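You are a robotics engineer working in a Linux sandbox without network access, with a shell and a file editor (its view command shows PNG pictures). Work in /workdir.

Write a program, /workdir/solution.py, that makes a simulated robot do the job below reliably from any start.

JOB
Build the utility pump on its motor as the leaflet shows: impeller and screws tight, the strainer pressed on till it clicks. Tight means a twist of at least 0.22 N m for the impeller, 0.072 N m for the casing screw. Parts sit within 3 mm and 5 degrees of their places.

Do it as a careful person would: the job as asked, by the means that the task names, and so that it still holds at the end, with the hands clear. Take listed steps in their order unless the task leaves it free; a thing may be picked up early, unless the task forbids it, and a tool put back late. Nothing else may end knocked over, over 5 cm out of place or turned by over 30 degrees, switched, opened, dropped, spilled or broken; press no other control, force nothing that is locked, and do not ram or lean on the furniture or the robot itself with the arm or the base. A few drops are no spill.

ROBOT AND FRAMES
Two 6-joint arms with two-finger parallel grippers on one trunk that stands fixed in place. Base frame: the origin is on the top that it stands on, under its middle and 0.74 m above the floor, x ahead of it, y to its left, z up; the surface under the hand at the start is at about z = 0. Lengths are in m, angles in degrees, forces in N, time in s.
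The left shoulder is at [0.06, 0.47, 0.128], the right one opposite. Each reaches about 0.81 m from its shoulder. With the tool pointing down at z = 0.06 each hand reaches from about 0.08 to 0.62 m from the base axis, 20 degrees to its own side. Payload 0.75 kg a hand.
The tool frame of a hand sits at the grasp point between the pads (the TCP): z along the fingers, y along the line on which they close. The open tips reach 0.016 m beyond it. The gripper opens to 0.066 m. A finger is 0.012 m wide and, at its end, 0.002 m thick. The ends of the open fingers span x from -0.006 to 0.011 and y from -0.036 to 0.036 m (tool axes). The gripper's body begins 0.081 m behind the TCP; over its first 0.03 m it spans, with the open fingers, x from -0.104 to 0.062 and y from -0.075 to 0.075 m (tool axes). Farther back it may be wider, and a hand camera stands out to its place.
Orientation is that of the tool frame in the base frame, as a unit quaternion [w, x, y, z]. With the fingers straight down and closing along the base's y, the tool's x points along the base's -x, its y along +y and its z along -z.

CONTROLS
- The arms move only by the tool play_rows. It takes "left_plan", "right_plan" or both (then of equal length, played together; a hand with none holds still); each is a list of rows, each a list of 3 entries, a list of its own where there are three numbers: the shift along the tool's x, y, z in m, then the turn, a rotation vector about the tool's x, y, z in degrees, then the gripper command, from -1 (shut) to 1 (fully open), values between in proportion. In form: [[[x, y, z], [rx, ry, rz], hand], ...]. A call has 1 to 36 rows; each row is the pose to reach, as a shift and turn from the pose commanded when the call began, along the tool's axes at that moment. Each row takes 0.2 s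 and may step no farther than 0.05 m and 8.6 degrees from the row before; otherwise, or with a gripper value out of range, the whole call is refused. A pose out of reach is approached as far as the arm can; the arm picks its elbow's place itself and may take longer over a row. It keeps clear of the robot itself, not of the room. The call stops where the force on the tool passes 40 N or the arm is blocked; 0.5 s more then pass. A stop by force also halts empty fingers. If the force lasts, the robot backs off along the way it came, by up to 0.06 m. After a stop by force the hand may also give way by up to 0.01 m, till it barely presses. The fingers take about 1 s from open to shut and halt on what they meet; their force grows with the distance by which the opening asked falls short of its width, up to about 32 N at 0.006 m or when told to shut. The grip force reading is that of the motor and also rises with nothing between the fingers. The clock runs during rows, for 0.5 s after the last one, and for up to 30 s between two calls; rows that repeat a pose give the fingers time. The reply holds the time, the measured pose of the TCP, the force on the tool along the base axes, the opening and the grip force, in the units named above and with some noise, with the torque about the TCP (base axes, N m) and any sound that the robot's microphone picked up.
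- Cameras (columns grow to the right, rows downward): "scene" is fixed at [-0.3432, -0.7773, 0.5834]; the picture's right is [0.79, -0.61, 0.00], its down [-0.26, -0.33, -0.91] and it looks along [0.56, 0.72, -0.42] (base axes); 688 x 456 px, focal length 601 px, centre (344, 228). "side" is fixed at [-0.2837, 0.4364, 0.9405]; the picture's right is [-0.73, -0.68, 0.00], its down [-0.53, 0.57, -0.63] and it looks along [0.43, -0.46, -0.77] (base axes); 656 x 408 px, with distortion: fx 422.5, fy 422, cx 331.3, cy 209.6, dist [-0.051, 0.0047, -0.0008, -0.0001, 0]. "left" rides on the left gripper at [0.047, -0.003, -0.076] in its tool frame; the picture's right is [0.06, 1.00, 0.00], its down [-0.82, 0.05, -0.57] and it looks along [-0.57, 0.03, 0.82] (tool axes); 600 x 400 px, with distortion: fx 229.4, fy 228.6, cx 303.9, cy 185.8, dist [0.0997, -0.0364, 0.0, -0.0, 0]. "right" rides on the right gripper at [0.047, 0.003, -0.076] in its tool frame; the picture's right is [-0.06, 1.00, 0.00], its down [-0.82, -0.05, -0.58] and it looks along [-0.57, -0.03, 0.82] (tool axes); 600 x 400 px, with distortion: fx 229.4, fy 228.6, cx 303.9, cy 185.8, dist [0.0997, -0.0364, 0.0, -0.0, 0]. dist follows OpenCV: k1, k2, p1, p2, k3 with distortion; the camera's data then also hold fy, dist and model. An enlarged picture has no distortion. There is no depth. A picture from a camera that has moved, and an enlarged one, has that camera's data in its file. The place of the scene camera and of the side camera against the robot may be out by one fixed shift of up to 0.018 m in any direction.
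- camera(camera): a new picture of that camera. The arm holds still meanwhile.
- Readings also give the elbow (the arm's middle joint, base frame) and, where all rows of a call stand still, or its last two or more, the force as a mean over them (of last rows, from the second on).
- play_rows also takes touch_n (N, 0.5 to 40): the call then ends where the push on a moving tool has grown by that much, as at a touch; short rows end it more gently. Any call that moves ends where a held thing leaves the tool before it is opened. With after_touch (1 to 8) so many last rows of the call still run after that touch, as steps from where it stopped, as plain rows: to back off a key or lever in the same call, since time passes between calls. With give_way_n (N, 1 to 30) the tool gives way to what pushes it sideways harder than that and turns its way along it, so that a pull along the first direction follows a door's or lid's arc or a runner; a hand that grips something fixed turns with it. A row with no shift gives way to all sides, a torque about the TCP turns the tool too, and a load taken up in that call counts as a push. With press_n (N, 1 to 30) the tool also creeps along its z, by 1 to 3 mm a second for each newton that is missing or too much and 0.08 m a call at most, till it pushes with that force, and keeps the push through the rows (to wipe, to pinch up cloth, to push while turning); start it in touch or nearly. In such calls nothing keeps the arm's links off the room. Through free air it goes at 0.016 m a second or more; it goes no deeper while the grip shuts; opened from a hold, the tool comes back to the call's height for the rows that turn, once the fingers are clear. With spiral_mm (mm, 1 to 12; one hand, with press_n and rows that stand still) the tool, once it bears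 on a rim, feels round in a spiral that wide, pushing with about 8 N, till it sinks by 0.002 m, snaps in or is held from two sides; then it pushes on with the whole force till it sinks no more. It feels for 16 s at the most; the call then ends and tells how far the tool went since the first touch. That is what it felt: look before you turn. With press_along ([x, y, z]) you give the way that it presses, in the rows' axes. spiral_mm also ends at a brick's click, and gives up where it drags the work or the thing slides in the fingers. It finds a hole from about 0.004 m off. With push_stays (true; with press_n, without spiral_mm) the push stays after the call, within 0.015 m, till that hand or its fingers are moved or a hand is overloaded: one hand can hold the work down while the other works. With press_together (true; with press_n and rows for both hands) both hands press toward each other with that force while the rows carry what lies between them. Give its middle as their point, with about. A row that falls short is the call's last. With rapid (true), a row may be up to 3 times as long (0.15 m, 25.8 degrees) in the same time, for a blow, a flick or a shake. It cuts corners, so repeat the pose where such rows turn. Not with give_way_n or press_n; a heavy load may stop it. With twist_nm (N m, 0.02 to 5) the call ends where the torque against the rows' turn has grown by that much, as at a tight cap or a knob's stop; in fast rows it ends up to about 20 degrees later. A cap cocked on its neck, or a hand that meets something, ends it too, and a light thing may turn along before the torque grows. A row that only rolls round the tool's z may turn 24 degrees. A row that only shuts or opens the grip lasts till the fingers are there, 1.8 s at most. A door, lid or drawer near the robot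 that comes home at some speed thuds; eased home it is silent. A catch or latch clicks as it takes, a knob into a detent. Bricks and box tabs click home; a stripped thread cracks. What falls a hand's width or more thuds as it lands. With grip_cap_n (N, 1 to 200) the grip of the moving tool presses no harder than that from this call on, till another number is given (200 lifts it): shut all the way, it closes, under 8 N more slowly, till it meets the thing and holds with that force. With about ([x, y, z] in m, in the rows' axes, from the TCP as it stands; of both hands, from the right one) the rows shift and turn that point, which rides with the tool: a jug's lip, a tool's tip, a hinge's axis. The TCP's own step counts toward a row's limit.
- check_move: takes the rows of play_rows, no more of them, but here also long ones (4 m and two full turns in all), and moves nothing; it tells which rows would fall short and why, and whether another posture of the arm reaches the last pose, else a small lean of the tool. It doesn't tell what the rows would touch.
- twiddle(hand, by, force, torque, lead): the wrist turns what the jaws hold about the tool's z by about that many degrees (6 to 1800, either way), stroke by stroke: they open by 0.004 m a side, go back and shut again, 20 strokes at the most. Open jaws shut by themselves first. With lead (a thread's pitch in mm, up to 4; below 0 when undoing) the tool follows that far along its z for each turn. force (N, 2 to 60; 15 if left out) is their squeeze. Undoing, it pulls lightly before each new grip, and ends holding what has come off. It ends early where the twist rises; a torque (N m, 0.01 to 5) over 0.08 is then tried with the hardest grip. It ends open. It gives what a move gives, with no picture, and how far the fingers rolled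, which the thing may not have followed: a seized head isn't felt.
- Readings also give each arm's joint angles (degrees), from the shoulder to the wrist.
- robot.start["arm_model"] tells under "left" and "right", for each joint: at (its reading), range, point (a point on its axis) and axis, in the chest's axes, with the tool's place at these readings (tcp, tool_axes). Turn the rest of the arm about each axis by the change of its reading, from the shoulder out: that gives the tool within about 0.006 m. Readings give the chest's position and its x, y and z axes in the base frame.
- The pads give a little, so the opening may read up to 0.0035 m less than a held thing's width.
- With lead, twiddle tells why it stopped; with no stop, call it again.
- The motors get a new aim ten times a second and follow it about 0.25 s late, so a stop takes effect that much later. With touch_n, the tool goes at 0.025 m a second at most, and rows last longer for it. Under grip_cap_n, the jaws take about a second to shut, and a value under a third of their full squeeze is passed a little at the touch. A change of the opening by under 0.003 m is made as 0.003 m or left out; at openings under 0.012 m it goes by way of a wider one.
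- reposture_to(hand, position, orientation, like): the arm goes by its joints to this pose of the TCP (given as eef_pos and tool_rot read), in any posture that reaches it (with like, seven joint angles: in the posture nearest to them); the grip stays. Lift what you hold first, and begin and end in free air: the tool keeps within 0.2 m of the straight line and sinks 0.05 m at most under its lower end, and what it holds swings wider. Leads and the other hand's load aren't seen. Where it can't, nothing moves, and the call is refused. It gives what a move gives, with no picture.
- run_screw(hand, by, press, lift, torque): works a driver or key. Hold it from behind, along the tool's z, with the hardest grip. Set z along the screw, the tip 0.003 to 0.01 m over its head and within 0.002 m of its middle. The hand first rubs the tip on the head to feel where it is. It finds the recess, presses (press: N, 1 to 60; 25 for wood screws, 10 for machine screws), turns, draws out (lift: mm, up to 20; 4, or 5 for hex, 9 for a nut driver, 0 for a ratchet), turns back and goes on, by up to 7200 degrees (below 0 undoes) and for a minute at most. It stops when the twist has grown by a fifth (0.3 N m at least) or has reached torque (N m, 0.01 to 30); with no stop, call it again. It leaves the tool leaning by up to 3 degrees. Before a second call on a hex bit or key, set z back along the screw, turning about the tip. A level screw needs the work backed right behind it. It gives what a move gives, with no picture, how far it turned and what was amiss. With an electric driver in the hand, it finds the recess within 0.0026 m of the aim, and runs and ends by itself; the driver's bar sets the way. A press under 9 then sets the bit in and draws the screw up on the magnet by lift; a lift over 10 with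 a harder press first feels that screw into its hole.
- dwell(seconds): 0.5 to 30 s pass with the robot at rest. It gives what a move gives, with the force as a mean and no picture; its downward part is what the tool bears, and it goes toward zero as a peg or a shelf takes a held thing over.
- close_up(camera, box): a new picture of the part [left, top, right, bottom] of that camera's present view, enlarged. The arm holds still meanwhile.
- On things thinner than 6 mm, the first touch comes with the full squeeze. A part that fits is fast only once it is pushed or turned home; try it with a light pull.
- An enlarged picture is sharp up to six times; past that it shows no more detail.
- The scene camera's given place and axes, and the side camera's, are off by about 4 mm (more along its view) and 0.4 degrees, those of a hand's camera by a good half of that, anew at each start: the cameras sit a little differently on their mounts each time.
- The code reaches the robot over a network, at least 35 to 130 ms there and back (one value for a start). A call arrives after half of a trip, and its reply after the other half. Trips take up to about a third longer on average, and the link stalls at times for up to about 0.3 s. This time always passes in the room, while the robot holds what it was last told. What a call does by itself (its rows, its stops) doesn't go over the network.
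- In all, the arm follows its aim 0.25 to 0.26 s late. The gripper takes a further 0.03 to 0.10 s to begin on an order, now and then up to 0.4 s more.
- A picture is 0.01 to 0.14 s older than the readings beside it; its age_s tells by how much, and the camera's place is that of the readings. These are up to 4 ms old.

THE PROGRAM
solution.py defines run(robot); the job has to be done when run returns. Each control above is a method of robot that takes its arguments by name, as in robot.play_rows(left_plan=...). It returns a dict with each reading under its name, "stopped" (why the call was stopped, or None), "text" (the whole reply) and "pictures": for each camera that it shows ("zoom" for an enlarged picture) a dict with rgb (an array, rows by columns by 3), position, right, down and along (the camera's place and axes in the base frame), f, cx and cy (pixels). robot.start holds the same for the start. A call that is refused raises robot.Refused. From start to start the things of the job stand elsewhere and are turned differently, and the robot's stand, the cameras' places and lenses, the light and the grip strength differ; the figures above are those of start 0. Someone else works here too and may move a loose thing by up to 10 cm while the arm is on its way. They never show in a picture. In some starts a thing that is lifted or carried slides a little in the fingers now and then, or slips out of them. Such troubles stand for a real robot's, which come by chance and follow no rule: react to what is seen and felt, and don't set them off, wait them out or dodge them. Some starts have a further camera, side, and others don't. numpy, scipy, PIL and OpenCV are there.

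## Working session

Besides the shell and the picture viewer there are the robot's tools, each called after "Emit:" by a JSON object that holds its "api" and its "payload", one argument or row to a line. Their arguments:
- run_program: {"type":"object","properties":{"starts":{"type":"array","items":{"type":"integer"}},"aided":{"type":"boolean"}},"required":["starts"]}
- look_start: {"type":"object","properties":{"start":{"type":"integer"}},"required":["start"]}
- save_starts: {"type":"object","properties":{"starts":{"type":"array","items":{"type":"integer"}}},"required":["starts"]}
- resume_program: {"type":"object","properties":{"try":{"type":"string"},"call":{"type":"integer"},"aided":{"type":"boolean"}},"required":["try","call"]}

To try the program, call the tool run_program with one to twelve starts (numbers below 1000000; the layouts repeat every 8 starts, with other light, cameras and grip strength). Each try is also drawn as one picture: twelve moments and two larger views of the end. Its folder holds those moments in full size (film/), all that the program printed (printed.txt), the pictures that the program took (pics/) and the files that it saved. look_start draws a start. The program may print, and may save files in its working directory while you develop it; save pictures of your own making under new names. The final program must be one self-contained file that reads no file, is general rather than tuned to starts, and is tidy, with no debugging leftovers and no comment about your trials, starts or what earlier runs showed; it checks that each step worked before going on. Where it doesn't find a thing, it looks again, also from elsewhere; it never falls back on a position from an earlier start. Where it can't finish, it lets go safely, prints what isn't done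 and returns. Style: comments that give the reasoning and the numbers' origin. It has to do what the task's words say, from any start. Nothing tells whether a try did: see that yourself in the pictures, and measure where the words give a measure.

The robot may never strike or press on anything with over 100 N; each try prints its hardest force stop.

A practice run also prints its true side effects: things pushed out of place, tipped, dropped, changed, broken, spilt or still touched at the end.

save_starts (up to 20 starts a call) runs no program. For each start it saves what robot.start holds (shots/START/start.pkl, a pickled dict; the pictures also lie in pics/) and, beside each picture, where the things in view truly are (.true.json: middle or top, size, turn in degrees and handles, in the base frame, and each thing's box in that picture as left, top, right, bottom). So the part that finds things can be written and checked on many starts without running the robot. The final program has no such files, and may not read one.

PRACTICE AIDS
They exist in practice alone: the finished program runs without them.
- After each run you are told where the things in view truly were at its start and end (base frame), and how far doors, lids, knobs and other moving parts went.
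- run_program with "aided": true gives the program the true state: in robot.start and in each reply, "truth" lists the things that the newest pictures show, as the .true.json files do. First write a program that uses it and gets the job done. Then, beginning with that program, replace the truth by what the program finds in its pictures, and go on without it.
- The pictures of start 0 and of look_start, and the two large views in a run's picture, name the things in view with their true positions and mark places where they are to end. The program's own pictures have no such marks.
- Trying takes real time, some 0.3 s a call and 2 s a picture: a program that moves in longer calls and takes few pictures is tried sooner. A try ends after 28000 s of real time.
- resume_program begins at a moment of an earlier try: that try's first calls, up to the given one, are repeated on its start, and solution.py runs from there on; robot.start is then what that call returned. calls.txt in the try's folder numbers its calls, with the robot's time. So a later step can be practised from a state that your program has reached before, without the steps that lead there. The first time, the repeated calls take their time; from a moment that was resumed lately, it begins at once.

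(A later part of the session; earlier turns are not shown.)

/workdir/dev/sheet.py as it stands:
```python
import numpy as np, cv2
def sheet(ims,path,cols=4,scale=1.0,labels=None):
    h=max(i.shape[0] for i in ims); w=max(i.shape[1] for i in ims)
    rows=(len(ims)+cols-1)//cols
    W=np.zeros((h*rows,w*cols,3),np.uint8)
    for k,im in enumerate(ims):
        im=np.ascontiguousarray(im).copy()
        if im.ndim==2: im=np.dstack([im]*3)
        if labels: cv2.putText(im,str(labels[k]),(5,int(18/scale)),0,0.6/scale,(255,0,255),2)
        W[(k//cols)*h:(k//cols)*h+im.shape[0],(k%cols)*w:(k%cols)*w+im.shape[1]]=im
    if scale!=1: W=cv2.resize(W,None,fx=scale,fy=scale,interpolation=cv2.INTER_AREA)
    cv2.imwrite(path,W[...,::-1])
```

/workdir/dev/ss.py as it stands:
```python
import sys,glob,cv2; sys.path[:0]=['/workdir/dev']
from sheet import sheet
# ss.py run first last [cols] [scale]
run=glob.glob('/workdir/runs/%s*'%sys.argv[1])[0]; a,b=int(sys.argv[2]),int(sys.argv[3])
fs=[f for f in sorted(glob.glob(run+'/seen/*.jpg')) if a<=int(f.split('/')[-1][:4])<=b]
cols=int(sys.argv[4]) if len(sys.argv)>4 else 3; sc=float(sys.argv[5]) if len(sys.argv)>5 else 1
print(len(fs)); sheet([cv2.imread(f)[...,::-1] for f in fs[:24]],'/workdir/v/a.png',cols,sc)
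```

Emit:
{"api": "run_program", "payload": {
  "starts": [56,57,58,59,60,61,62,63,64,65,66,69],
  "aided": true
}}

```text
start 56: the program ran to its end; ended at 1504 s after 1038 calls; force stops 0; side effects: none; picture: runs/057_start56/film.png
truly, at the start (base frame, m): seal seat middle [0.115, 0.262, 0.005], turned -110.0 degrees; shaft seal middle [0.004, 0.246, 0.006], turned -70.0 degrees; casing gasket middle [0.201, 0.363, 0.016], turned -90.0 degrees; volute casing middle [0.29, -0.226, 0.025], turned -85.0 degrees; impeller middle [0.11, 0.167, 0.006], turned -81.0 degrees; casing screw middle [0.046, -0.201, 0.029], turned -109.0 degrees; inlet strainer middle [0.256, -0.388, 0.012], turned -78.0 degrees; leaflet middle [0.408, 0.125, 0.133], turned -85.0 degrees; gasket rest middle [0.201, 0.363, 0.007], turned -90.0 degrees; stubby screwdriver middle [0.038, -0.299, 0.054], turned 97.0 degrees; driver holder middle [0.04, -0.302, 0.018], turned -73.0 degrees
truly, at the end (base frame, m): seal seat middle [0.176, 0.03, 0.105], turned -109.0 degrees; casing gasket middle [0.176, 0.029, 0.102], turned -159.0 degrees; volute casing middle [0.185, 0.019, 0.129], turned -90.0 degrees; impeller middle [0.176, 0.03, 0.127], turned 146.0 degrees; casing screw middle [0.236, 0.03, 0.119], turned 30.0 degrees; inlet strainer middle [0.176, 0.03, 0.152], turned -22.0 degrees; gasket rest middle [0.201, 0.363, 0.007], turned -91.0 degrees; stubby screwdriver middle [0.038, -0.297, 0.054], turned 111.0 degrees; driver holder middle [0.04, -0.302, 0.018], turned -73.0 degrees; leaflet middle [0.408, 0.125, 0.133], turned -85.0 degrees; screw holder middle [0.059, -0.163, 0.012], turned -109.0 degrees

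start 57: the program ran to its end; ended at 1570 s after 1074 calls; force stops 0; side effects: none; picture: runs/057_start57/film.png
truly, at the start (base frame, m): seal seat middle [0.008, 0.202, 0.005], turned -55.0 degrees; shaft seal middle [0.176, 0.189, 0.006], turned -99.0 degrees; casing gasket middle [0.249, 0.423, 0.016], turned -83.0 degrees; volute casing middle [0.189, -0.217, 0.025], turned -84.0 degrees; impeller middle [0.261, 0.263, 0.006], turned -94.0 degrees; casing screw middle [0.055, -0.118, 0.029], turned -82.0 degrees; casing screw middle [0.06, -0.158, 0.029], turned -82.0 degrees; casing screw middle [0.066, -0.198, 0.029], turned -82.0 degrees; inlet strainer middle [0.196, -0.399, 0.012], turned -112.0 degrees; gasket rest middle [0.249, 0.423, 0.007], turned -83.0 degrees; stubby screwdriver middle [0.02, -0.31, 0.054], turned 61.0 degrees; driver holder middle [0.02, -0.313, 0.018], turned -109.0 degrees
truly, at the end (base frame, m): seal seat middle [0.176, 0.03, 0.105], turned -29.0 degrees; shaft seal middle [0.176, 0.03, 0.116], turned -148.0 degrees; casing gasket middle [0.176, 0.03, 0.102], turned -156.0 degrees; volute casing middle [0.184, 0.019, 0.129], turned -90.0 degrees; impeller middle [0.176, 0.03, 0.127], turned 21.0 degrees; casing screw middle [0.142, -0.019, 0.119], turned 67.0 degrees; casing screw middle [0.142, 0.079, 0.119], turned -89.0 degrees; casing screw middle [0.236, 0.03, 0.119], turned 37.0 degrees; inlet strainer middle [0.176, 0.031, 0.152], turned -65.0 degrees; gasket rest middle [0.249, 0.424, 0.007], turned -83.0 degrees; stubby screwdriver middle [0.022, -0.309, 0.054], turned 80.0 degrees; driver holder middle [0.02, -0.313, 0.018], turned -109.0 degrees; screw holder middle [0.06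, -0.158, 0.012], turned -82.0 degrees
Trying to check the second screw: the screwdriver has shifted in the fingers.

start 58: the program ran to its end; ended at 1011 s after 830 calls; force stops 2, the hardest at 40 N; side effects: none; picture: runs/057_start58/film.png
truly, at the start (base frame, m): seal seat middle [0.016, 0.224, 0.005], turned -117.0 degrees; shaft seal middle [-0.083, 0.243, 0.006], turned -115.0 degrees; casing gasket middle [0.202, 0.328, 0.016], turned -91.0 degrees; volute casing middle [0.175, -0.173, 0.025], turned -73.0 degrees; impeller middle [0.098, 0.315, 0.006], turned -79.0 degrees; casing screw middle [-0.007, -0.103, 0.029], turned -58.0 degrees; casing screw middle [0.015, -0.137, 0.029], turned -58.0 degrees; casing screw middle [0.036, -0.171, 0.029], turned -58.0 degrees; inlet strainer middle [0.139, -0.339, 0.012], turned -66.0 degrees; gasket rest middle [0.202, 0.328, 0.007], turned -91.0 degrees; leaflet middle [0.393, 0.154, 0.133], turned -90.0 degrees; stubby screwdriver middle [0.026, -0.298, 0.054], turned 78.0 degrees; bearing box middle [0.611, -0.42, 0.04], turned -96.0 degrees; driver holder middle [0.027, -0.302, 0.018], turned -93.0 degrees
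truly, at the end (base frame, m): seal seat middle [0.126, 0.08, 0.105], turned -99.0 degrees; shaft seal middle [0.126, 0.08, 0.116], turned -85.0 degrees; casing gasket middle [0.126, 0.08, 0.102], turned -165.0 degrees; volute casing middle [0.135, 0.069, 0.129], turned -90.0 degrees; impeller middle [0.126, 0.08, 0.127], turned 58.0 degrees; casing screw middle [0.092, 0.031, 0.12], turned -169.0 degrees; inlet strainer middle [0.139, -0.339, 0.012], turned -66.0 degrees; gasket rest middle [0.202, 0.328, 0.007], turned -91.0 degrees; stubby screwdriver middle [0.026, -0.298, 0.054], turned 78.0 degrees; leaflet middle [0.393, 0.154, 0.133], turned -90.0 degrees; driver holder middle [0.027, -0.302, 0.018], turned -93.0 degrees; bearing box middle [0.611, -0.42, 0.04], turned -96.0 degrees
Trying to bring the screwdriver within reach: neither arm can get at the driver's stand.
Trying to bring the screwdriver within reach: neither arm can get at the driver's stand.
Trying to bring the screwdriver within reach: neither arm can get at the driver's stand.
Trying to bring the screwdriver within reach: neither arm can get at the driver's stand.
Trying to bring the screwdriver within reach: neither arm can get at the driver's stand.
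Trying to bring the screwdriver within reach: neither arm can get at the driver's stand.
FAILED step 12

start 59: the program ran to its end; ended at 1346 s after 995 calls; force stops 1, the hardest at 40 N; side effects: none; picture: runs/057_start59/film.png
truly, at the start (base frame, m): seal seat middle [0.017, 0.243, 0.005], turned -60.0 degrees; shaft seal middle [0.064, 0.308, 0.006], turned -68.0 degrees; casing gasket middle [0.202, 0.353, 0.016], turned -91.0 degrees; volute casing middle [0.23, -0.197, 0.025], turned -76.0 degrees; impeller middle [0.028, 0.124, 0.006], turned -103.0 degrees; casing screw middle [0.041, -0.136, 0.029], turned -55.0 degrees; casing screw middle [0.064, -0.169, 0.029], turned -55.0 degrees; casing screw middle [0.087, -0.201, 0.029], turned -55.0 degrees; inlet strainer middle [0.194, -0.35, 0.012], turned -104.0 degrees; gasket rest middle [0.202, 0.353, 0.007], turned -91.0 degrees; stubby screwdriver middle [0.064, -0.308, 0.054], turned 52.0 degrees; driver holder middle [0.064, -0.312, 0.018], turned -118.0 degrees
truly, at the end (base frame, m): seal seat middle [0.176, 0.03, 0.105], turned -35.0 degrees; shaft seal middle [0.176, 0.03, 0.116], turned -55.0 degrees; casing gasket middle [0.176, 0.03, 0.102], turned -164.0 degrees; volute casing middle [0.185, 0.019, 0.129], turned -90.0 degrees; impeller middle [0.176, 0.03, 0.127], turned 119.0 degrees; casing screw middle [0.142, -0.019, 0.119], turned 72.0 degrees; casing screw middle [0.142, 0.079, 0.119], turned 119.0 degrees; casing screw middle [0.236, 0.03, 0.119], turned 74.0 degrees; inlet strainer middle [0.176, 0.031, 0.152], turned -68.0 degrees; gasket rest middle [0.202, 0.352, 0.007], turned -91.0 degrees; stubby screwdriver middle [0.066, -0.311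, 0.054], turned 76.0 degrees; driver holder middle [0.064, -0.313, 0.018], turned -118.0 degrees; screw holder middle [0.064, -0.169, 0.012], turned -55.0 degrees; leaflet middle [0.449, -0.073, 0.133], turned -93.0 degrees

start 60: the program ran to its end; ended at 1369 s after 969 calls; force stops 1, the hardest at 40 N; side effects: none; picture: runs/057_start60/film.png
truly, at the start (base frame, m): seal seat middle [0.024, 0.257, 0.005], turned -53.0 degrees; shaft seal middle [0.137, 0.185, 0.006], turned -53.0 degrees; casing gasket middle [0.268, 0.395, 0.016], turned -85.0 degrees; volute casing middle [0.294, -0.206, 0.025], turned -81.0 degrees; impeller middle [0.149, 0.254, 0.006], turned -116.0 degrees; casing screw middle [0.038, -0.095, 0.029], turned -108.0 degrees; casing screw middle [0.026, -0.133, 0.029], turned -108.0 degrees; casing screw middle [0.013, -0.171, 0.029], turned -108.0 degrees; inlet strainer middle [0.189, -0.363, 0.012], turned -59.0 degrees; gasket rest middle [0.268, 0.395, 0.007], turned -85.0 degrees; stubby screwdriver middle [0.063, -0.309, 0.054], turned 87.0 degrees; leaflet middle [0.492, 0.158, 0.133], turned -105.0 degrees; driver holder middle [0.065, -0.312, 0.018], turned -83.0 degrees
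truly, at the end (base frame, m): seal seat middle [0.176, 0.03, 0.105], turned -30.0 degrees; shaft seal middle [0.176, 0.03, 0.116], turned -113.0 degrees; casing gasket middle [0.176, 0.029, 0.102], turned -158.0 degrees; volute casing middle [0.184, 0.019, 0.129], turned -90.0 degrees; impeller middle [0.176, 0.03, 0.127], turned 20.0 degrees; casing screw middle [0.236, 0.03, 0.119], turned 34.0 degrees; inlet strainer middle [0.176, 0.03, 0.152], turned -20.0 degrees; gasket rest middle [0.268, 0.395, 0.007], turned -85.0 degrees; stubby screwdriver middle [0.064, -0.307, 0.054], turned 99.0 degrees; driver holder middle [0.065, -0.312, 0.018], turned -83.0 degrees; leaflet middle [0.492, 0.158, 0.133], turned -105.0 degrees

start 61: the program ran to its end; ended at 1438 s after 996 calls; force stops 0; side effects: none; picture: runs/057_start61/film.png
truly, at the start (base frame, m): seal seat middle [0.197, -0.154, 0.005], turned 93.0 degrees; shaft seal middle [0.112, -0.061, 0.006], turned 96.0 degrees; casing gasket middle [0.137, -0.291, 0.016], turned 116.0 degrees; volute casing middle [0.016, 0.265, 0.025], turned 106.0 degrees; impeller middle [0.032, -0.11, 0.006], turned 116.0 degrees; casing screw middle [0.271, 0.126, 0.029], turned 121.0 degrees; casing screw middle [0.251, 0.161, 0.029], turned 121.0 degrees; casing screw middle [0.23, 0.195, 0.029], turned 121.0 degrees; inlet strainer middle [0.175, 0.374, 0.012], turned 74.0 degrees; screw holder middle [0.251, 0.161, 0.012], turned 121.0 degrees; gasket rest middle [0.137, -0.291, 0.007], turned 116.0 degrees; stubby screwdriver middle [0.245, 0.461, 0.054], turned -95.0 degrees; driver holder middle [0.243, 0.464, 0.018], turned 95.0 degrees
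truly, at the end (base frame, m): casing gasket middle [0.124, 0.07, 0.102], turned 164.0 degrees; volute casing middle [0.115, 0.081, 0.129], turned 90.0 degrees; impeller middle [0.124, 0.07, 0.127], turned -82.0 degrees; casing screw middle [0.064, 0.07, 0.119], turned 103.0 degrees; casing screw middle [0.158, 0.021, 0.119], turned 169.0 degrees; casing screw middle [0.158, 0.119, 0.119], turned -133.0 degrees; inlet strainer middle [0.124, 0.069, 0.152], turned 33.0 degrees; stubby screwdriver middle [0.245, 0.459, 0.054], turned -98.0 degrees; driver holder middle [0.243, 0.464, 0.018], turned 95.0 degrees; gasket rest middle [0.137, -0.291, 0.007], turned 116.0 degrees; screw holder middle [0.251, 0.161, 0.012], turned 121.0 degrees
Trying to screw the impeller on: the impeller doesn't show in the fingers as it should.

start 62: the program ran to its end; ended at 1378 s after 947 calls; force stops 0; side effects: none; picture: runs/057_start62/film.png
truly, at the start (base frame, m): seal seat middle [0.107, 0.207, 0.005], turned -118.0 degrees; shaft seal middle [0.058, 0.297, 0.006], turned -61.0 degrees; casing gasket middle [0.265, 0.391, 0.016], turned -97.0 degrees; volute casing middle [0.233, -0.204, 0.025], turned -71.0 degrees; impeller middle [0.03, 0.162, 0.006], turned -52.0 degrees; casing screw middle [0.093, -0.132, 0.029], turned -113.0 degrees; casing screw middle [0.077, -0.168, 0.029], turned -113.0 degrees; casing screw middle [0.062, -0.205, 0.029], turned -113.0 degrees; inlet strainer middle [0.204, -0.348, 0.012], turned -83.0 degrees; gasket rest middle [0.265, 0.391, 0.007], turned -97.0 degrees; stubby screwdriver middle [0.037, -0.312, 0.054], turned 81.0 degrees; driver holder middle [0.039, -0.315, 0.018], turned -89.0 degrees
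truly, at the end (base frame, m): seal seat middle [0.176, 0.03, 0.105], turned -112.0 degrees; shaft seal middle [0.176, 0.03, 0.116], turned -52.0 degrees; casing gasket middle [0.176, 0.03, 0.102], turned -159.0 degrees; volute casing middle [0.185, 0.019, 0.129], turned -89.0 degrees; impeller middle [0.176, 0.03, 0.127], turned 112.0 degrees; casing screw middle [0.236, 0.03, 0.119], turned 151.0 degrees; casing screw middle [0.142, 0.079, 0.119], turned 40.0 degrees; inlet strainer middle [0.176, 0.031, 0.152], turned -46.0 degrees; gasket rest middle [0.265, 0.391, 0.007], turned -97.0 degrees; stubby screwdriver middle [0.038, -0.311, 0.054], turned 94.0 degrees; driver holder middle [0.039, -0.315, 0.018], turned -89.0 degrees; screw holder middle [0.077, -0.168, 0.012], turned -113.0 degrees
Trying to run the first screw down: the fingers missed a screw's head.
Trying to run the first screw down: something holds the left hand back.

start 63: the program ran to its end; ended at 704 s after 566 calls; force stops 0; side effects: none; picture: runs/057_start63/film.png
truly, at the start (base frame, m): seal seat middle [0.036, 0.229, 0.005], turned -107.0 degrees; shaft seal middle [-0.038, 0.166, 0.006], turned -94.0 degrees; casing gasket middle [0.231, 0.377, 0.016], turned -128.0 degrees; volute casing middle [0.281, -0.207, 0.025], turned -89.0 degrees; impeller middle [0.257, 0.225, 0.006], turned -76.0 degrees; casing screw middle [0.017, -0.115, 0.029], turned -76.0 degrees; casing screw middle [0.027, -0.154, 0.029], turned -76.0 degrees; casing screw middle [0.037, -0.193, 0.029], turned -76.0 degrees; inlet strainer middle [0.228, -0.396, 0.012], turned -61.0 degrees; leaflet middle [0.476, 0.14, 0.133], turned -79.0 degrees; gasket rest middle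 [0.231, 0.377, 0.007], turned -128.0 degrees; stubby screwdriver middle [0.05, -0.284, 0.054], turned 83.0 degrees; driver holder middle [0.052, -0.287, 0.018], turned -87.0 degrees
truly, at the end (base frame, m): shaft seal middle [0.176, 0.03, 0.116], turned -38.0 degrees; casing gasket middle [0.176, 0.03, 0.102], turned -178.0 degrees; volute casing middle [0.189, 0.006, 0.129], turned -109.0 degrees; impeller middle [0.176, 0.03, 0.127], turned 44.0 degrees; casing screw middle [0.241, 0.001, 0.114], turned -101.0 degrees; casing screw middle [0.026, -0.154, 0.029], turned -77.0 degrees; casing screw middle [0.037, -0.193, 0.029], turned -76.0 degrees; inlet strainer middle [0.228, -0.396, 0.012], turned -61.0 degrees; gasket rest middle [0.231, 0.377, 0.007], turned -128.0 degrees; stubby screwdriver middle [0.05, -0.284, 0.054], turned 83.0 degrees; driver holder middle [0.052, -0.287, 0.018], turned -87.0 degrees; leaflet middle [0.476, 0.14, 0.133], turned -79.0 degrees; screw holder middle [0.027, -0.154, 0.012], turned -76.0 degrees
Trying to fit the casing: the casing doesn't show on the motor as it should.
Trying to put the first screw in: a screw doesn't show in its ear.
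Trying to put the first screw in: the hole for the screw doesn't show.
Trying to put the first screw in: the hole for the screw doesn't show.
Trying to put the first screw in: the hole for the screw doesn't show.
Trying to put the first screw in: the hole for the screw doesn't show.
Trying to put the first screw in: the hole for the screw doesn't show.
FAILED step 6

start 64: the program ran to its end; ended at 1377 s after 960 calls; force stops 0; side effects: none; picture: runs/057_start64/film.png
truly, at the start (base frame, m): seal seat middle [0.115, 0.262, 0.005], turned -110.0 degrees; shaft seal middle [0.004, 0.246, 0.006], turned -70.0 degrees; casing gasket middle [0.201, 0.363, 0.016], turned -90.0 degrees; volute casing middle [0.29, -0.226, 0.025], turned -85.0 degrees; impeller middle [0.11, 0.167, 0.006], turned -81.0 degrees; casing screw middle [0.072, -0.126, 0.029], turned -109.0 degrees; casing screw middle [0.059, -0.163, 0.029], turned -109.0 degrees; casing screw middle [0.046, -0.201, 0.029], turned -109.0 degrees; inlet strainer middle [0.256, -0.388, 0.012], turned -78.0 degrees; leaflet middle [0.408, 0.125, 0.133], turned -85.0 degrees; gasket rest middle [0.201, 0.363, 0.007], turned -90.0 degrees; screw holder middle [0.059, -0.163, 0.012], turned -109.0 degrees; stubby screwdriver middle [0.038, -0.299, 0.054], turned 97.0 degrees; driver holder middle [0.04, -0.302, 0.018], turned -73.0 degrees
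truly, at the end (base frame, m): seal seat middle [0.176, 0.03, 0.105], turned -109.0 degrees; shaft seal middle [0.176, 0.03, 0.116], turned -42.0 degrees; casing gasket middle [0.175, 0.03, 0.102], turned -158.0 degrees; volute casing middle [0.185, 0.019, 0.129], turned -90.0 degrees; impeller middle [0.176, 0.03, 0.127], turned 150.0 degrees; casing screw middle [0.142, 0.079, 0.119], turned 41.0 degrees; casing screw middle [0.236, 0.03, 0.119], turned -14.0 degrees; inlet strainer middle [0.176, 0.031, 0.152], turned -23.0 degrees; gasket rest middle [0.201, 0.363, 0.007], turned -91.0 degrees; stubby screwdriver middle [0.038, -0.297, 0.054], turned 105.0 degrees; driver holder middle [0.04, -0.302, 0.018], turned -73.0 degrees; leaflet middle [0.408, 0.125, 0.133], turned -85.0 degrees; screw holder middle [0.059, -0.163, 0.012], turned -109.0 degrees

start 65: the program ran to its end; ended at 1425 s after 1006 calls; force stops 0; side effects: none; picture: runs/057_start65/film.png
truly, at the start (base frame, m): seal seat middle [0.008, 0.202, 0.005], turned -55.0 degrees; shaft seal middle [0.176, 0.189, 0.006], turned -99.0 degrees; casing gasket middle [0.249, 0.423, 0.016], turned -83.0 degrees; volute casing middle [0.189, -0.217, 0.025], turned -84.0 degrees; impeller middle [0.261, 0.263, 0.006], turned -94.0 degrees; casing screw middle [0.055, -0.118, 0.029], turned -82.0 degrees; casing screw middle [0.06, -0.158, 0.029], turned -82.0 degrees; casing screw middle [0.066, -0.198, 0.029], turned -82.0 degrees; inlet strainer middle [0.196, -0.399, 0.012], turned -112.0 degrees; gasket rest middle [0.249, 0.423, 0.007], turned -83.0 degrees; stubby screwdriver middle [0.02, -0.31, 0.054], turned 61.0 degrees; driver holder middle [0.02, -0.313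, 0.018], turned -109.0 degrees
truly, at the end (base frame, m): seal seat middle [0.176, 0.03, 0.105], turned -30.0 degrees; shaft seal middle [0.176, 0.03, 0.116], turned -134.0 degrees; casing gasket middle [0.175, 0.03, 0.102], turned -158.0 degrees; volute casing middle [0.185, 0.019, 0.129], turned -90.0 degrees; impeller middle [0.176, 0.03, 0.127], turned 21.0 degrees; casing screw middle [0.142, -0.019, 0.119], turned 34.0 degrees; casing screw middle [0.236, 0.03, 0.119], turned 32.0 degrees; inlet strainer middle [0.176, 0.031, 0.152], turned -67.0 degrees; gasket rest middle [0.249, 0.423, 0.007], turned -84.0 degrees; stubby screwdriver middle [0.021, -0.308, 0.054], turned 53.0 degrees; driver holder middle [0.02, -0.313, 0.018], turned -109.0 degrees; screw holder middle [0.06, -0.158, 0.012], turned -82.0 degrees

start 66: the program ran to its end; ended at 579 s after 771 calls; force stops 0; side effects: none; picture: runs/057_start66/film.png
truly, at the start (base frame, m): seal seat middle [0.016, 0.224, 0.005], turned -117.0 degrees; shaft seal middle [-0.083, 0.243, 0.006], turned -115.0 degrees; casing gasket middle [0.202, 0.328, 0.016], turned -91.0 degrees; volute casing middle [0.175, -0.173, 0.025], turned -73.0 degrees; impeller middle [0.098, 0.315, 0.006], turned -79.0 degrees; casing screw middle [-0.007, -0.103, 0.029], turned -58.0 degrees; casing screw middle [0.015, -0.137, 0.029], turned -58.0 degrees; casing screw middle [0.036, -0.171, 0.029], turned -58.0 degrees; inlet strainer middle [0.139, -0.339, 0.012], turned -66.0 degrees; gasket rest middle [0.202, 0.328, 0.007], turned -91.0 degrees; leaflet middle [0.393, 0.154, 0.133], turned -90.0 degrees; stubby screwdriver middle [0.026, -0.298, 0.054], turned 78.0 degrees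; bearing box middle [0.611, -0.42, 0.04], turned -96.0 degrees; driver holder middle [0.027, -0.302, 0.018], turned -93.0 degrees
truly, at the end (base frame, m): seal seat middle [0.126, 0.08, 0.105], turned -97.0 degrees; shaft seal middle [0.126, 0.082, 0.128], turned -80.0 degrees; casing gasket middle [0.202, 0.328, 0.016], turned -91.0 degrees; volute casing middle [0.175, -0.173, 0.025], turned -73.0 degrees; impeller middle [0.098, 0.315, 0.006], turned -79.0 degrees; casing screw middle [-0.007, -0.103, 0.029], turned -58.0 degrees; casing screw middle [0.015, -0.137, 0.029], turned -58.0 degrees; casing screw middle [0.036, -0.171, 0.029], turned -58.0 degrees; inlet strainer middle [0.139, -0.339, 0.012], turned -66.0 degrees; gasket rest middle [0.202, 0.328, 0.007], turned -91.0 degrees; stubby screwdriver middle [0.026, -0.298, 0.054], turned 78.0 degrees; leaflet middle [0.393, 0.154, 0.133], turned -90.0 degrees; driver holder middle [0.027, -0.302, 0.018], turned -93.0 degrees; bearing box middle [0.611, -0.42, 0.04], turned -96.0 degrees
Trying to fit the shaft seal: the shaft seal doesn't show on the motor as it should.
Trying to fit the shaft seal: the shaft seal is nowhere to be seen.
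Trying to fit the shaft seal: the shaft seal is nowhere to be seen.
Trying to fit the shaft seal: the shaft seal is nowhere to be seen.
Trying to fit the shaft seal: the shaft seal is nowhere to be seen.
Trying to fit the shaft seal: the shaft seal is nowhere to be seen.
FAILED step 2

start 69: the program ran to its end; ended at 786 s after 629 calls; force stops 0; side effects: none; picture: runs/057_start69/film.png
truly, at the start (base frame, m): seal seat middle [0.197, -0.154, 0.005], turned 93.0 degrees; shaft seal middle [0.112, -0.061, 0.006], turned 96.0 degrees; casing gasket middle [0.137, -0.291, 0.016], turned 116.0 degrees; volute casing middle [0.016, 0.265, 0.025], turned 106.0 degrees; impeller middle [0.032, -0.11, 0.006], turned 116.0 degrees; casing screw middle [0.271, 0.126, 0.029], turned 121.0 degrees; casing screw middle [0.251, 0.161, 0.029], turned 121.0 degrees; casing screw middle [0.23, 0.195, 0.029], turned 121.0 degrees; inlet strainer middle [0.175, 0.374, 0.012], turned 74.0 degrees; screw holder middle [0.251, 0.161, 0.012], turned 121.0 degrees; stubby screwdriver middle [0.245, 0.461, 0.054], turned -95.0 degrees; gasket rest middle [0.137, -0.291, 0.007], turned 116.0 degrees; driver holder middle [0.243, 0.464, 0.018], turned 95.0 degrees
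truly, at the end (base frame, m): seal seat middle [0.124, 0.07, 0.105], turned 111.0 degrees; shaft seal middle [0.124, 0.07, 0.116], turned 99.0 degrees; casing gasket middle [0.124, 0.07, 0.102], turned 168.0 degrees; volute casing middle [0.115, 0.082, 0.129], turned 91.0 degrees; impeller middle [0.124, 0.07, 0.127], turned -92.0 degrees; casing screw middle [0.064, 0.07, 0.124], turned 26.0 degrees; casing screw middle [-0.004, -0.266, 0.003], turned 89.0 degrees; casing screw middle [0.158, 0.021, 0.124], turned 111.0 degrees; inlet strainer middle [0.175, 0.374, 0.012], turned 74.0 degrees; stubby screwdriver middle [0.245, 0.461, 0.054], turned -95.0 degrees; driver holder middle [0.243, 0.464, 0.018], turned 95.0 degrees; gasket rest middle [0.137, -0.291, 0.007], turned 116.0 degrees; screw holder middle [0.251, 0.161, 0.012], turned 121.0 degrees
Trying to put the second screw in: a screw doesn't show in its ear.
Trying to put the third screw in: the screw is nowhere to be seen.
Trying to put the third screw in: the right arm finds no clear way.
Trying to put the third screw in: the right arm finds no clear way.
Trying to put the third screw in: the right arm finds no clear way.
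Trying to put the third screw in: the right arm finds no clear way.
Trying to put the third screw in: the right arm finds no clear way.
FAILED step 8
```

```bash
cd /workdir; echo "--66"; awk '/STEP 2 /{f=1} f' runs/057_start66/log.txt | grep -v "calibration" | sed -n 1,200p | awk '/held/{g=1} g' | grep -v "  land" | head -44 | cut -c1-140
```

```text
--66
[187 186s] held shaft seal 0.53 [ 0.46  0.03 21.18] [-2.25 -0.08] open 18.0
[188 186s]     locate 0.63 808 [-0.36 -0.05  0.28] [-0.17 -0.01  0.04]
[188 186s] line up [-0.49  5.34 40.82]
[193 194s]     locate 0.60 497 [0.01 0.06 0.5 ] [-1.99  1.53  0.01]
[193 194s] held shaft seal 0.60 [ 0.5   0.01 20.68] [0.25 0.12] open 18.0
[194 194s]     locate 0.62 776 [ 0.24 -0.07 -0.26] [-0.1   0.08  0.14]
[194 194s] line up [ 0.07 -0.01 23.28]
[195 196s]   push 0 [-0.33  3.45 16.72] [-2.1 10.3  0.5]
[196 197s]   push 0 [-0.33  3.19 16.7 ] [ 0.   3.2 15. ]
[197 199s]   push 5 [-0.37  3.11 16.62] [ 0.3  2.7 18.8]
[198 200s]   push 10 [-0.34  2.97 16.62] [ 0.3  2.7 21.9]
[199 202s]   push 15 [-0.34  2.87 16.52] [-0.7  5.5 25.2]
[200 203s]   push 20 [-0.24  2.87 16.42] [-0.2  5.7 27.9]
[201 204s]   push 25 [-0.12  3.67 12.79] [ 0.2  4.9 25.6]
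[202 206s]   push 25 [-0.33  3.07 10.93] [-0.2  3.  30.1]
[203 207s]   push 30 [-0.52  1.62  8.94] [-0.9 10.  31.1]
[207 212s]     locate 0.62 968 [ 0.07 -0.11 -0.11] [-0.19 -0.08  0.06]
[208 212s]     locate 0.35 583 [-0.84  4.07 11.33] [-0.46  0.08 -0.77]
[208 212s] on motor shaft seal 0.35 [-0.84  4.07 11.33] [-0.46  0.08 -0.77] high -0.3
[208 212s] TROUBLE fit the shaft seal the shaft seal doesn't show on the motor as it should
[211 216s]     locate 0.68 1119 [0.14 0.23 0.01] [-0.03 -0.17 -0.22]
[212 216s]     locate 0.43 498 [-0.71  3.78 11.52] [-0.19  0.08  0.03]
[212 216s] on motor shaft seal 0.43 [-0.71  3.78 11.52] [-0.19  0.08  0.03] high -2.4
[216 218s]     locate 0.16 180 [-2.72 13.99 -0.02] [-0.01  0.01  0.  ]
[216 218s] identify shaft seal 0.16 180 [ 154.96 -191.39   -0.02] 0
[220 220s]     locate 0.19 185 [-1.65 -0.59 -1.03] [-0.03  0.01 -0.  ]
[220 220s] identify shaft seal 0.19 185 [ 97.87 -17.19  -1.03] -0
[221 220s]     locate 0.25 188 [-3.2  -2.69 -0.6 ] [-0.04 -0.04  0.  ]
[221 220s] identify shaft seal 0.25 188 [474.77 161.2   -0.6 ] 0
[222 220s]     locate 0.18 165 [0.93 8.37 0.53] [ 0.04  0.   -0.  ]
[222 220s] identify shaft seal 0.18 165 [ 216.9  -128.56    0.53] -0
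[226 223s]     locate 0.15 172 [4.89 1.51 0.27] [ 0.02  0.01 -0.  ]
[226 223s] identify shaft seal 0.07 172 [60.84 88.71  0.27] -0
[230 225s]     locate 0.25 167 [-1.33 17.11  0.43] [-0.04 -0.01 -0.  ]
[230 225s] identify shaft seal 0.12 167 [423.22 192.13   0.43] -0
[231 225s]     locate 0.19 185 [-6.25  2.56 -0.12] [ 0.02  0.03 -0.  ]
[231 225s] identify shaft seal 0.10 185 [-86.1  486.03  -0.12] -0
[232 225s]     locate 0.24 169 [ 0.31 -2.62  0.44] [-0.04 -0.01  0.  ]
[232 225s] identify shaft seal 0.12 169 [422.92 191.8    0.44] 0
[238 232s]     locate 0.25 191 [ 2.85 16.02 -1.51] [-0.07  0.06 -0.  ]
[238 232s] identify shaft seal 0.13 191 [191.91 160.27  -1.51] -0
[239 232s]     locate 0.19 263 [3.1  0.84 1.08] [-0.02  0.04 -0.  ]
[239 232s] identify shaft seal 0.19 263 [ 223.19 -143.88    1.08] -0
[240 232s]     locate 0.31 206 [11.93 16.47  0.2 ] [ 0.04 -0.06  0.  ]
```

```bash
cd /workdir; echo "--63"; awk '/STEP 5 /{f=1} /STEP 6/{f=0} f' runs/057_start63/log.txt | grep -v "calibration\|  land" | cut -c1-140 | head -90
```

```text
--63
[350 437s] === STEP 5 fit the casing cpu 37
[354 445s] approach casing right lean 0 turn -0
[355 445s]     locate 0.68 525 [2.23 1.83 1.92] [ 0.09 -0.25  0.24]
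[355 445s]     locate 0.58 153 [0.01 0.03 0.01] [-0.01  0.   -0.02]
[355 445s]     locate 0.32 152 [ 0.03 -0.02 -0.01] [ 0.    0.   -0.03]
[355 445s]     locate 0.24 154 [ 0.    0.04 -0.04] [-0.02 -0.    0.13]
[355 445s]     locate 0.17 156 [-0.   -0.    0.01] [-0.   -0.   -0.07]
[355 445s]     locate 0.07 99 [ 0.01 -0.02  0.  ] [0.   0.   0.67]
[355 445s]     locate 0.68 525 [-0.   -0.03 -0.01] [ 0.02 -0.02  0.03]
[359 451s]     locate 0.68 441 [-0.33  0.34  0.3 ] [ 0.21 -0.29 -0.09]
[359 451s]     locate 0.65 95 [-0.03  0.06  0.04] [-0.02 -0.01 -0.08]
[359 451s]     locate 0.14 40 [ 0. -0.  0.] [-0.   -0.    0.07]
[359 451s]     locate 0.31 82 [ 0.02 -0.04  0.  ] [ 0.    0.   -0.03]
[359 451s]     locate 0.27 69 [ 0.   -0.01 -0.  ] [-0.   -0.    0.03]
[359 451s]     locate 0.19 84 [ 0.03 -0.   -0.  ] [-0.    0.   -0.13]
[359 451s]     locate 0.68 440 [ 0.04 -0.05 -0.04] [ 0.03 -0.03  0.07]
[362 456s] shut 37.6 [-0.14 -0.53  1.25] [ 1.62 -0.03  5.31]
[366 461s]     locate 0.55 339 [ 0.09  0.18 -0.39] [ 0.35 -0.58 -0.56]
[366 461s]     locate 0.55 339 [ 0.09  0.17 -0.39] [ 0.34 -0.59 -0.56]
[366 461s] held casing 0.55 [ 3.44  0.04 53.13] [0.63 0.04] open 37.0
[366 461s] line up [ 0.41 -1.4  56.29]
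[370 466s]     locate 0.55 343 [-0.04  0.06 -0.04] [ 0.16  0.03 -0.17]
[370 466s] held casing 0.55 [ 3.41  0.1  53.17] [ 0.74 -0.09] open 37.0
[370 466s] line up [-0.37 -1.8  33.33]
[373 470s]     locate 0.66 323 [ 0.02 -0.05  0.02] [-0.1  -0.06 -3.08]
[373 470s] held casing 0.66 [ 3.43  0.06 53.15] [0.7  0.02] open 37.0
[373 470s] line up [ 0.06  0.08 12.63]
[374 472s]   push 0 [-0.52  0.41  5.94] [ 4.5 19.   1.9]
[375 473s]   push 0 [-0.62  0.09  0.91] [ 4.4 16.6  1.9]
[376 474s]   push 0 [-0.62  0.09  1.01] [ 3.91 15.76  1.86]
[377 476s]   push 5 [-0.66  0.01  0.79] [1.8 5.7 1. ]
[378 477s]   push 10 [-0.62 -0.05  0.66] [1.1 1.1 2.4]
[379 479s]   push 15 [-0.62 -0.05  0.66] [-0.1 -4.   5. ]
[385 485s]     locate 0.10 1016 [-0.69 -0.03 -2.54] [-1.65  1.52 -0.91]
[386 485s]     locate 0.62 734 [-0.41  0.54  0.25] [ 0.64  0.08 -1.54]
[386 485s]     locate 0.58 239 [0.   0.02 0.07] [-0.01  0.01  0.  ]
[386 485s]     locate 0.39 240 [ 0.08 -0.    0.03] [ 0.    0.   -0.06]
[386 485s]     locate 0.30 252 [-0.03 -0.01  0.01] [ 0.   -0.01 -0.02]
[386 485s]     locate 0.20 270 [-0.   -0.07  0.04] [-0.   0.  -0.1]
[386 485s]     locate 0.14 283 [-0.07 -0.08  0.04] [ 0.   -0.01 -0.12]
[386 485s]     locate 0.62 734 [ 0.01 -0.02 -0.07] [ 0.01 -0.03 -0.  ]
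[386 485s] on motor casing 0.62 [-0.4   0.55  0.25] [ 0.65  0.06 -1.54] high 0.8
[386 485s] TROUBLE fit the casing the casing doesn't show on the motor as it should
[393 496s]     locate 0.15 1035 [ 0.06 -0.1  -0.75] [0.16 0.75 0.03]
[394 496s]     locate 0.55 749 [-0.39  0.38  0.32] [ 0.41  0.5  -1.47]
[394 496s]     locate 0.58 217 [-0.29 -0.07 -0.02] [ 0.01 -0.03  0.38]
[394 496s]     locate 0.34 192 [0.04 0.04 0.01] [0.01 0.   0.14]
[394 496s]     locate 0.24 227 [0.02 0.05 0.01] [-0.02  0.01  0.26]
[394 496s]     locate 0.19 216 [ 0.06  0.14 -0.01] [ 0.   -0.   -0.36]
[394 496s]     locate 0.10 223 [ 0.01 -0.06 -0.  ] [ 0.01 -0.   -0.58]
[394 496s]     locate 0.55 749 [0.27 0.07 0.03] [-0.01  0.06 -0.38]
[394 496s] on motor casing 0.55 [-0.4   0.39  0.33] [ 0.42  0.53 -1.47] high 0.9
[396 499s] approach casing left lean 0 turn 5
[397 499s]     locate 0.57 516 [ 0.05 -0.02 -0.47] [0.13 0.55 0.03]
[397 499s]     locate 0.60 147 [ 0.03 -0.02  0.01] [ 0.01  0.01 -0.02]
[397 499s]     locate 0.38 129 [0.03 0.04 0.04] [-0.   -0.   -0.02]
[397 499s]     locate 0.25 99 [-0.02  0.04  0.01] [-0.    0.    0.08]
[397 499s]     locate 0.20 164 [-0.06 -0.06  0.01] [ 0.01 -0.   -0.06]
[397 499s]     locate 0.11 75 [ 0.02 -0.03 -0.  ] [ 0.01  0.   -0.32]
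[397 499s]     locate 0.57 517 [-0.1   0.   -0.03] [-0.08  0.19 -0.01]
[399 502s]     locate 0.57 486 [ 0.47 -0.26  0.42] [ 0.21  0.09 -0.02]
[399 502s]     locate 0.58 103 [-0.01 -0.04 -0.01] [0.01 0.01 0.02]
[399 502s]     locate 0.23 94 [0.07 0.04 0.03] [-0.01 -0.    0.01]
[399 502s]     locate 0.18 87 [0.   0.03 0.02] [-0.   0.  -0.9]
[399 502s]     locate 0.11 127 [-0.06  0.   -0.  ] [ 0.   -0.01 -0.02]
[399 502s]     locate 0.10 47 [-0.01  0.   -0.  ] [ 0.    0.   -0.51]
[399 502s]     locate 0.57 488 [0.01 0.06 0.03] [ 0.03 -0.   -0.02]
[402 506s] shut 37.8 [ 0.95 -0.06  1.48] [ 2.2  -4.81  6.98]
[406 509s]     locate 0.57 378 [-0.18 -0.21 -0.33] [-0.21  0.71  0.01]
[406 509s]     locate 0.57 378 [-0.18 -0.21 -0.34] [-0.22  0.7   0.01]
[406 509s] held casing 0.57 [ 2.4  -0.23 52.85] [0.01 0.66] open 37.8
[406 509s] line up [-0.92  2.28 48.86]
[408 511s]     locate 0.58 371 [0.23 0.15 0.08] [ 0.45 -0.78 -0.01]
[408 511s] held casing 0.58 [ 2.49  0.03 52.77] [-0.22 -0.22] open 37.8
[408 511s] line up [-0.57  1.32 31.63]
[413 518s]     locate 0.48 391 [-0.26  0.27 -2.1 ] [0.37 0.68 1.14]
[413 518s]     locate 0.62 354 [-0.28  0.26 -2.11] [ 0.29  0.71 -4.65]
[413 518s] held casing 0.62 [ 2.82 -0.16 54.88] [-0.71  0.38] open 37.6
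[413 518s] line up [-0.07 -0.12  8.38]
[414 520s]   push 0 [-0.91 -0.72  1.96] [ 3.3 -5.7  4.5]
[415 522s]   push 0 [-0.16 -0.05  0.36] [ 2.5 -4.7  6.2]
[416 523s]   push 5 [-0.2  -0.43 -0.32] [ 2.9 -9.2 11.2]
[417 524s]   push 10 [-0.28 -0.52 -0.33] [ 3.8 -9.4 13.9]
[418 526s]   push 15 [-0.2  -0.24 -0.52] [ 0.6  5.6 10.2]
[424 531s]     locate 0.14 1040 [ 0.07 -0.12 -1.03] [0.73 0.57 0.04]
[425 531s]     locate 0.55 757 [-0.58  0.3   0.06] [ 0.22  0.31 -0.08]
[425 531s]     locate 0.58 225 [ 0.09 -0.04  0.02] [-0.01  0.02 -0.03]
[425 531s]     locate 0.35 197 [ 0.08  0.04 -0.  ] [ 0.   -0.    0.12]
[425 531s]     locate 0.25 221 [0.02 0.04 0.01] [-0.01  0.01  0.22]
[425 531s]     locate 0.19 221 [ 0.   -0.03 -0.  ] [ 0.01  0.   -0.09]
```

```bash
cd /workdir; awk '/STEP 5 /{f=1} f' runs/057_start63/log.txt | grep -v "calibration" | awk '/^\[425/{g=1} g' | grep -v "locate 0.[0-3]. [12].. " | head -48 | cut -c1-150; echo "--66"; grep -E "^\[(189|19[0-5]) .*(land|push)" runs/057_start66/log.txt | cut -c1-140; grep -E "^(19[0-6]) " runs/057_start66/moves.txt | cut -c1-140
```

```text
[425 531s]     locate 0.55 757 [-0.58  0.3   0.06] [ 0.22  0.31 -0.08]
[425 531s]     locate 0.58 225 [ 0.09 -0.04  0.02] [-0.01  0.02 -0.03]
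[425 531s]     locate 0.09 317 [-0.01  0.13  0.  ] [-0.02 -0.    0.61]
[425 531s]     locate 0.55 757 [-0.07  0.03 -0.02] [ 0.01 -0.04  0.03]
[425 531s] on motor casing 0.55 [-0.56  0.3   0.05] [ 0.22  0.29 -0.08] high 0.4
[425 531s]    TRUTH volute casing [184.  19. 129.] -90.0 0 [0.104, 0.154]
[425 531s] CHECKPOINT s5 call 425
[425 531s] === STEP 6 put the first screw in cpu 48
[430 540s]     locate 0.70 306 [-0.65  1.96 -0.41] [-0.03  0.99  0.15]
[431 540s]     locate 0.70 231 [-0.35  0.52  1.53] [-0.01  0.91 -0.  ]
[432 540s] check_move ["right hand would fall short: row 7, 8 (row 7: the arm would meet the robot's body; short by 0.008 m and 0.0 degrees; another p
[433 540s] check_move ["right hand would fall short: row 9 (row 9: the arm would meet the robot's body; short by 0.008 m and 0.0 degrees; another post
[434 540s] check_move ["right hand would fall short: row 14, 15 (row 14: the arm would meet the robot's body; short by 0.008 m and 0.0 degrees; anothe
[435 540s] check_move ["right hand would fall short: row 18 (row 18: the arm would meet the robot's body; short by 0.008 m and 0.0 degrees; another po
[436 540s] check_move ["right hand would fall short: row 20 (row 20: the arm would meet the robot's body; short by 0.008 m and 0.0 degrees; another po
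[437 540s] check_move ["right hand would fall short: row 25 (row 25: the arm would meet the robot's body; short by 0.006 m and 0.0 degrees; another po
[439 544s] approach screw right lean 8 turn 24
[440 544s]     locate 0.75 331 [1.3  0.27 1.25] [ 0.31 -0.14  0.  ]
[441 546s]   land [-1.12 -0.07  1.9 ] 0.17 [ 0.19  0.21 -0.28 -0.22 -0.17  0.21] [0.9 0.2 3.5]
[442 548s]   land [0.82 0.41 1.21] 0.34 [ 0.01  0.25 -0.2  -0.07 -0.3  -0.05] [1.4 1.7 3.4]
[443 549s]   land [-0.16 -1.22  0.54] 0.27 [ 0.1   0.36 -0.29 -0.09 -0.14  0.15] [ 2.2 -1.4  2.2]
[444 551s]   land [-0.18  0.17  0.92] 0.21 [ 0.06  0.42 -0.32 -0.08 -0.3   0.2 ] [-0.3  1.3  3.9]
[445 551s]     locate 0.71 318 [-0.1  -0.11  0.01] [ 0.13  0.22 -0.  ]
[448 555s] shut 7.8 [-0.64  0.57  0.52] [0.5  2.64 4.69]
[450 558s]     locate 0.79 580 [0.42 0.14 0.35] [ 0.09 -0.52  2.35]
[450 558s]     locate 0.80 574 [ 5.47 -3.01 -2.48] [-4.02 -6.92  2.53]
[450 558s] held screw 0.79 [10.8  -0.31 56.34] [-8.43  0.41] open 7.8
[453 562s]     locate 0.65 434 [-0.05 -0.07 -0.02] [-0.06  0.04  3.19]
[453 562s]     locate 0.63 434 [ 5.39 -3.39 -2.08] [-4.42 -6.53  4.13]
[453 562s] held screw 0.65 [10.79 -0.22 56.36] [-8.42  0.34] open 7.8
[453 562s]     locate 0.56 219 [-0.94  0.56 -0.01] [ 0.03  0.11 -0.  ]
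[453 562s] line up [-2.45 -0.33 45.16]
[454 564s]   land [ 0.22  1.46 -0.56] 0.48 [ 0.06  0.42 -0.32 -0.08 -0.3   0.2 ] [ 7.2 19.3  6. ]
[455 564s]     locate 0.60 489 [ 0.03  0.01 -0.  ] [-0.01 -0.03  3.11]
[455 564s]     locate 0.61 483 [ 5.11 -3.6  -2.48] [-4.8  -6.41  3.27]
[455 564s] held screw 0.60 [10.81 -0.25 56.36] [-8.45  0.35] open 7.8
[455 564s]     locate 0.53 283 [ 0.64  0.07 -0.01] [0.09 0.13 0.  ]
[455 564s] line up [-0.4   1.36 14.45]
[456 567s]   land [-0.4   0.88  0.07] 0.20 [ 0.06  0.42 -0.32 -0.08 -0.3   0.2 ] [ 5.1 10.8  1.7]
[457 569s]   land [ 1.03 -0.24  0.5 ] 0.49 [ 0.05  0.37 -0.24 -0.15 -0.28  0.11] [ 6.7 17.7  5.7]
[458 570s]   land [-0.33  0.16 -0.43] 0.34 [ 0.15  0.3  -0.09 -0.21 -0.39 -0.08] [ 7.1 20.2  5.4]
[459 570s]     locate 0.67 523 [ 0.02  0.   -0.04] [-0.01 -0.04  2.51]
[459 570s]     locate 0.68 523 [ 4.88 -3.76 -2.82] [-4.96 -6.42  0.03]
[459 570s] held screw 0.67 [10.83 -0.26 56.4 ] [-8.49  0.36] open 7.8
[459 570s]     locate 0.52 294 [-0.45 -0.1  -0.02] [ 0.   0.1 -0. ]
[459 570s] line up [0.12 0.24 5.56]
[462 573s]     locate 0.51 528 [-0.64  0.55  0.05] [0.7  0.78 2.57]
[462 573s]     locate 0.51 526 [ 4.76 -4.03 -2.5 ] [-5.04 -6.21 -2.4 ]
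--66
[189 188s]   land [ 0.41  3.14 -0.38] 0.23 [ 0.   -0.03 -0.2  -0.09  0.05 -0.01] [0.9 1.  2.6]
[190 190s]   land [-0.31 -1.16  1.26] 0.33 [ 0.09  0.43 -0.84 -0.01  0.1   0.24] [ 0.4 -0.4  3.7]
[191 192s]   land [-1.05 -0.98 -1.11] 0.13 [ 0.11  0.37 -0.69 -0.11  0.08  0.13] [ 1.8 -2.5  3.9]
[192 194s]   land [ 0.33 -0.12  1.17] 0.09 [ 0.    0.32 -0.69 -0.12  0.21  0.04] [ 0.4 -1.4  4.1]
[195 196s]   push 0 [-0.33  3.45 16.72] [-2.1 10.3  0.5]
190 left 6 80.031 5.935 96.217 3.240 73.713 0.150 79.765 6.205 96.343 3.274 73.965 -0.200 0.0180 0.4 -0.4 3.7 0.12 -0.05 -0.12
191 left 6 80.045 5.877 96.366 3.135 73.690 0.038 79.958 6.238 96.763 3.107 73.494 -0.240 0.0180 1.8 -2.5 3.9 0.1 0.02 -0.1
192 left 6 79.943 5.828 96.362 3.129 73.818 -0.051 79.693 6.099 96.494 3.193 74.004 -0.502 0.0180 0.4 -1.4 4.1 0.06 -0.08 -0.1
195 left 4 80.018 7.824 94.643 2.928 76.050 0.107 79.735 7.792 95.529 3.065 76.192 -0.318 0.0180 -2.1 10.3 0.5 -0.09 -0.01 -0.07
196 left 4 80.016 8.117 95.536 2.927 74.864 0.110 79.733 7.725 95.620 3.082 76.006 -0.329 0.0180 0.0 3.2 15.0 0.43 0.03 -0.08
```

```bash
cd /workdir; awk '/^\[462/{g=1} g' runs/057_start63/log.txt | head -16 | cut -c1-150; grep -E "^(45[89]|46[0-9]) " runs/057_start63/moves.txt | cut -c1-150; python3 dev/ss.py 057_start63 459 470 4 0.5
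```

```text
[462 573s]     locate 0.51 528 [-0.64  0.55  0.05] [0.7  0.78 2.57]
[462 573s]     locate 0.51 526 [ 4.76 -4.03 -2.5 ] [-5.04 -6.21 -2.4 ]
[462 573s] held screw 0.51 [ 9.99 -0.31 56.47] [-7.45  0.42] open 7.8
[462 573s] lowered [ 0.74  1.7  -6.33] -0.4 [ 7.6 17.8  4.6]
[467 579s]     locate 0.05 240 [ 3.1   0.08 -0.16] [-0.01 -0.03  0.  ]
[467 579s] screw 0 0.05 [3.1  0.08] head 44.80
[467 579s] TROUBLE put the first screw in a screw doesn't show in its ear
[472 586s]     locate 0.72 293 [-0.21  0.5   0.35] [-0.14  0.83 -0.13]
[473 586s]     locate 0.09 230 [-1.21 -2.14  0.02] [0.85 0.2  0.  ]
[474 586s]     locate 0.67 235 [0.62 0.31 1.53] [ 0.02  0.17 -0.  ]
[476 589s] approach screw right lean 8 turn -0
[477 589s]     locate 0.72 327 [ 0.73 -0.12  0.81] [ 0.03  0.37 -0.  ]
[478 591s]   land [-0.43 -0.3  -0.09] 0.16 [ 0.15  0.3  -0.09 -0.21 -0.39 -0.08] [1.  2.2 3.5]
[479 591s]     locate 0.74 317 [-0.21 -0.17 -0.02] [-0.08 -0.09  0.  ]
[482 595s] shut 8.0 [0.23 1.16 0.46] [0.68 1.14 4.85]
[484 598s]     locate 0.73 561 [-0.34  1.12 -0.62] [1.36 0.47 0.  ]
458 right 6 71.896 29.541 49.368 -1.665 89.526 6.995 71.523 31.255 49.597 -1.369 89.668 6.536 0.0078 7.1 20.2 5.4 -0.21 -0.02 0.13
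460 right 3 71.896 29.135 51.994 -1.665 87.307 6.995 71.530 31.172 51.647 -1.372 87.701 6.590 0.0078 6.7 19.1 4.8 -0.16 -0.01 0.1
461 right 1 71.896 29.080 52.402 -1.665 86.953 6.995 71.569 30.916 52.476 -1.451 87.041 6.641 0.0078 7.6 17.8 4.6 -0.18 -0.04 0.12
463 right 3 71.896 28.814 54.802 -1.666 84.819 6.999 71.555 30.870 54.403 -1.371 85.252 6.577 0.0078 6.1 17.5 4.0 -0.18 -0.05 0.1
464 right 1 71.896 28.774 55.248 -1.666 84.413 6.999 71.563 30.785 55.007 -1.373 84.734 6.597 0.0078 6.4 18.3 3.4 -0.16 0.0 0.13
465 right 2 71.896 28.774 55.248 -1.666 84.413 6.999 71.643 30.768 55.016 -1.645 84.797 6.776 0.0238 5.41 13.22 1.43 0.14 0.01 0.18
466 right 5 71.796 31.410 44.481 -1.852 93.275 6.641 71.649 31.915 45.101 -1.647 93.402 6.788 0.0238 -5.8 -17.6 -8.0 0.08 -0.01 -0.04
468 right 2 71.796 31.410 44.481 -1.852 93.275 6.641 71.661 32.012 44.911 -1.525 93.841 6.872 0.0298 -0.36 -1.29 -1.06 0.1 -0.13 -0.01
469 right 8 71.814 36.226 27.690 -1.740 105.444 6.745 71.650 36.561 28.547 -1.490 105.421 6.827 0.0298 -4.5 -17.8 -9.2 0.1 -0.05 -0.03
6
```

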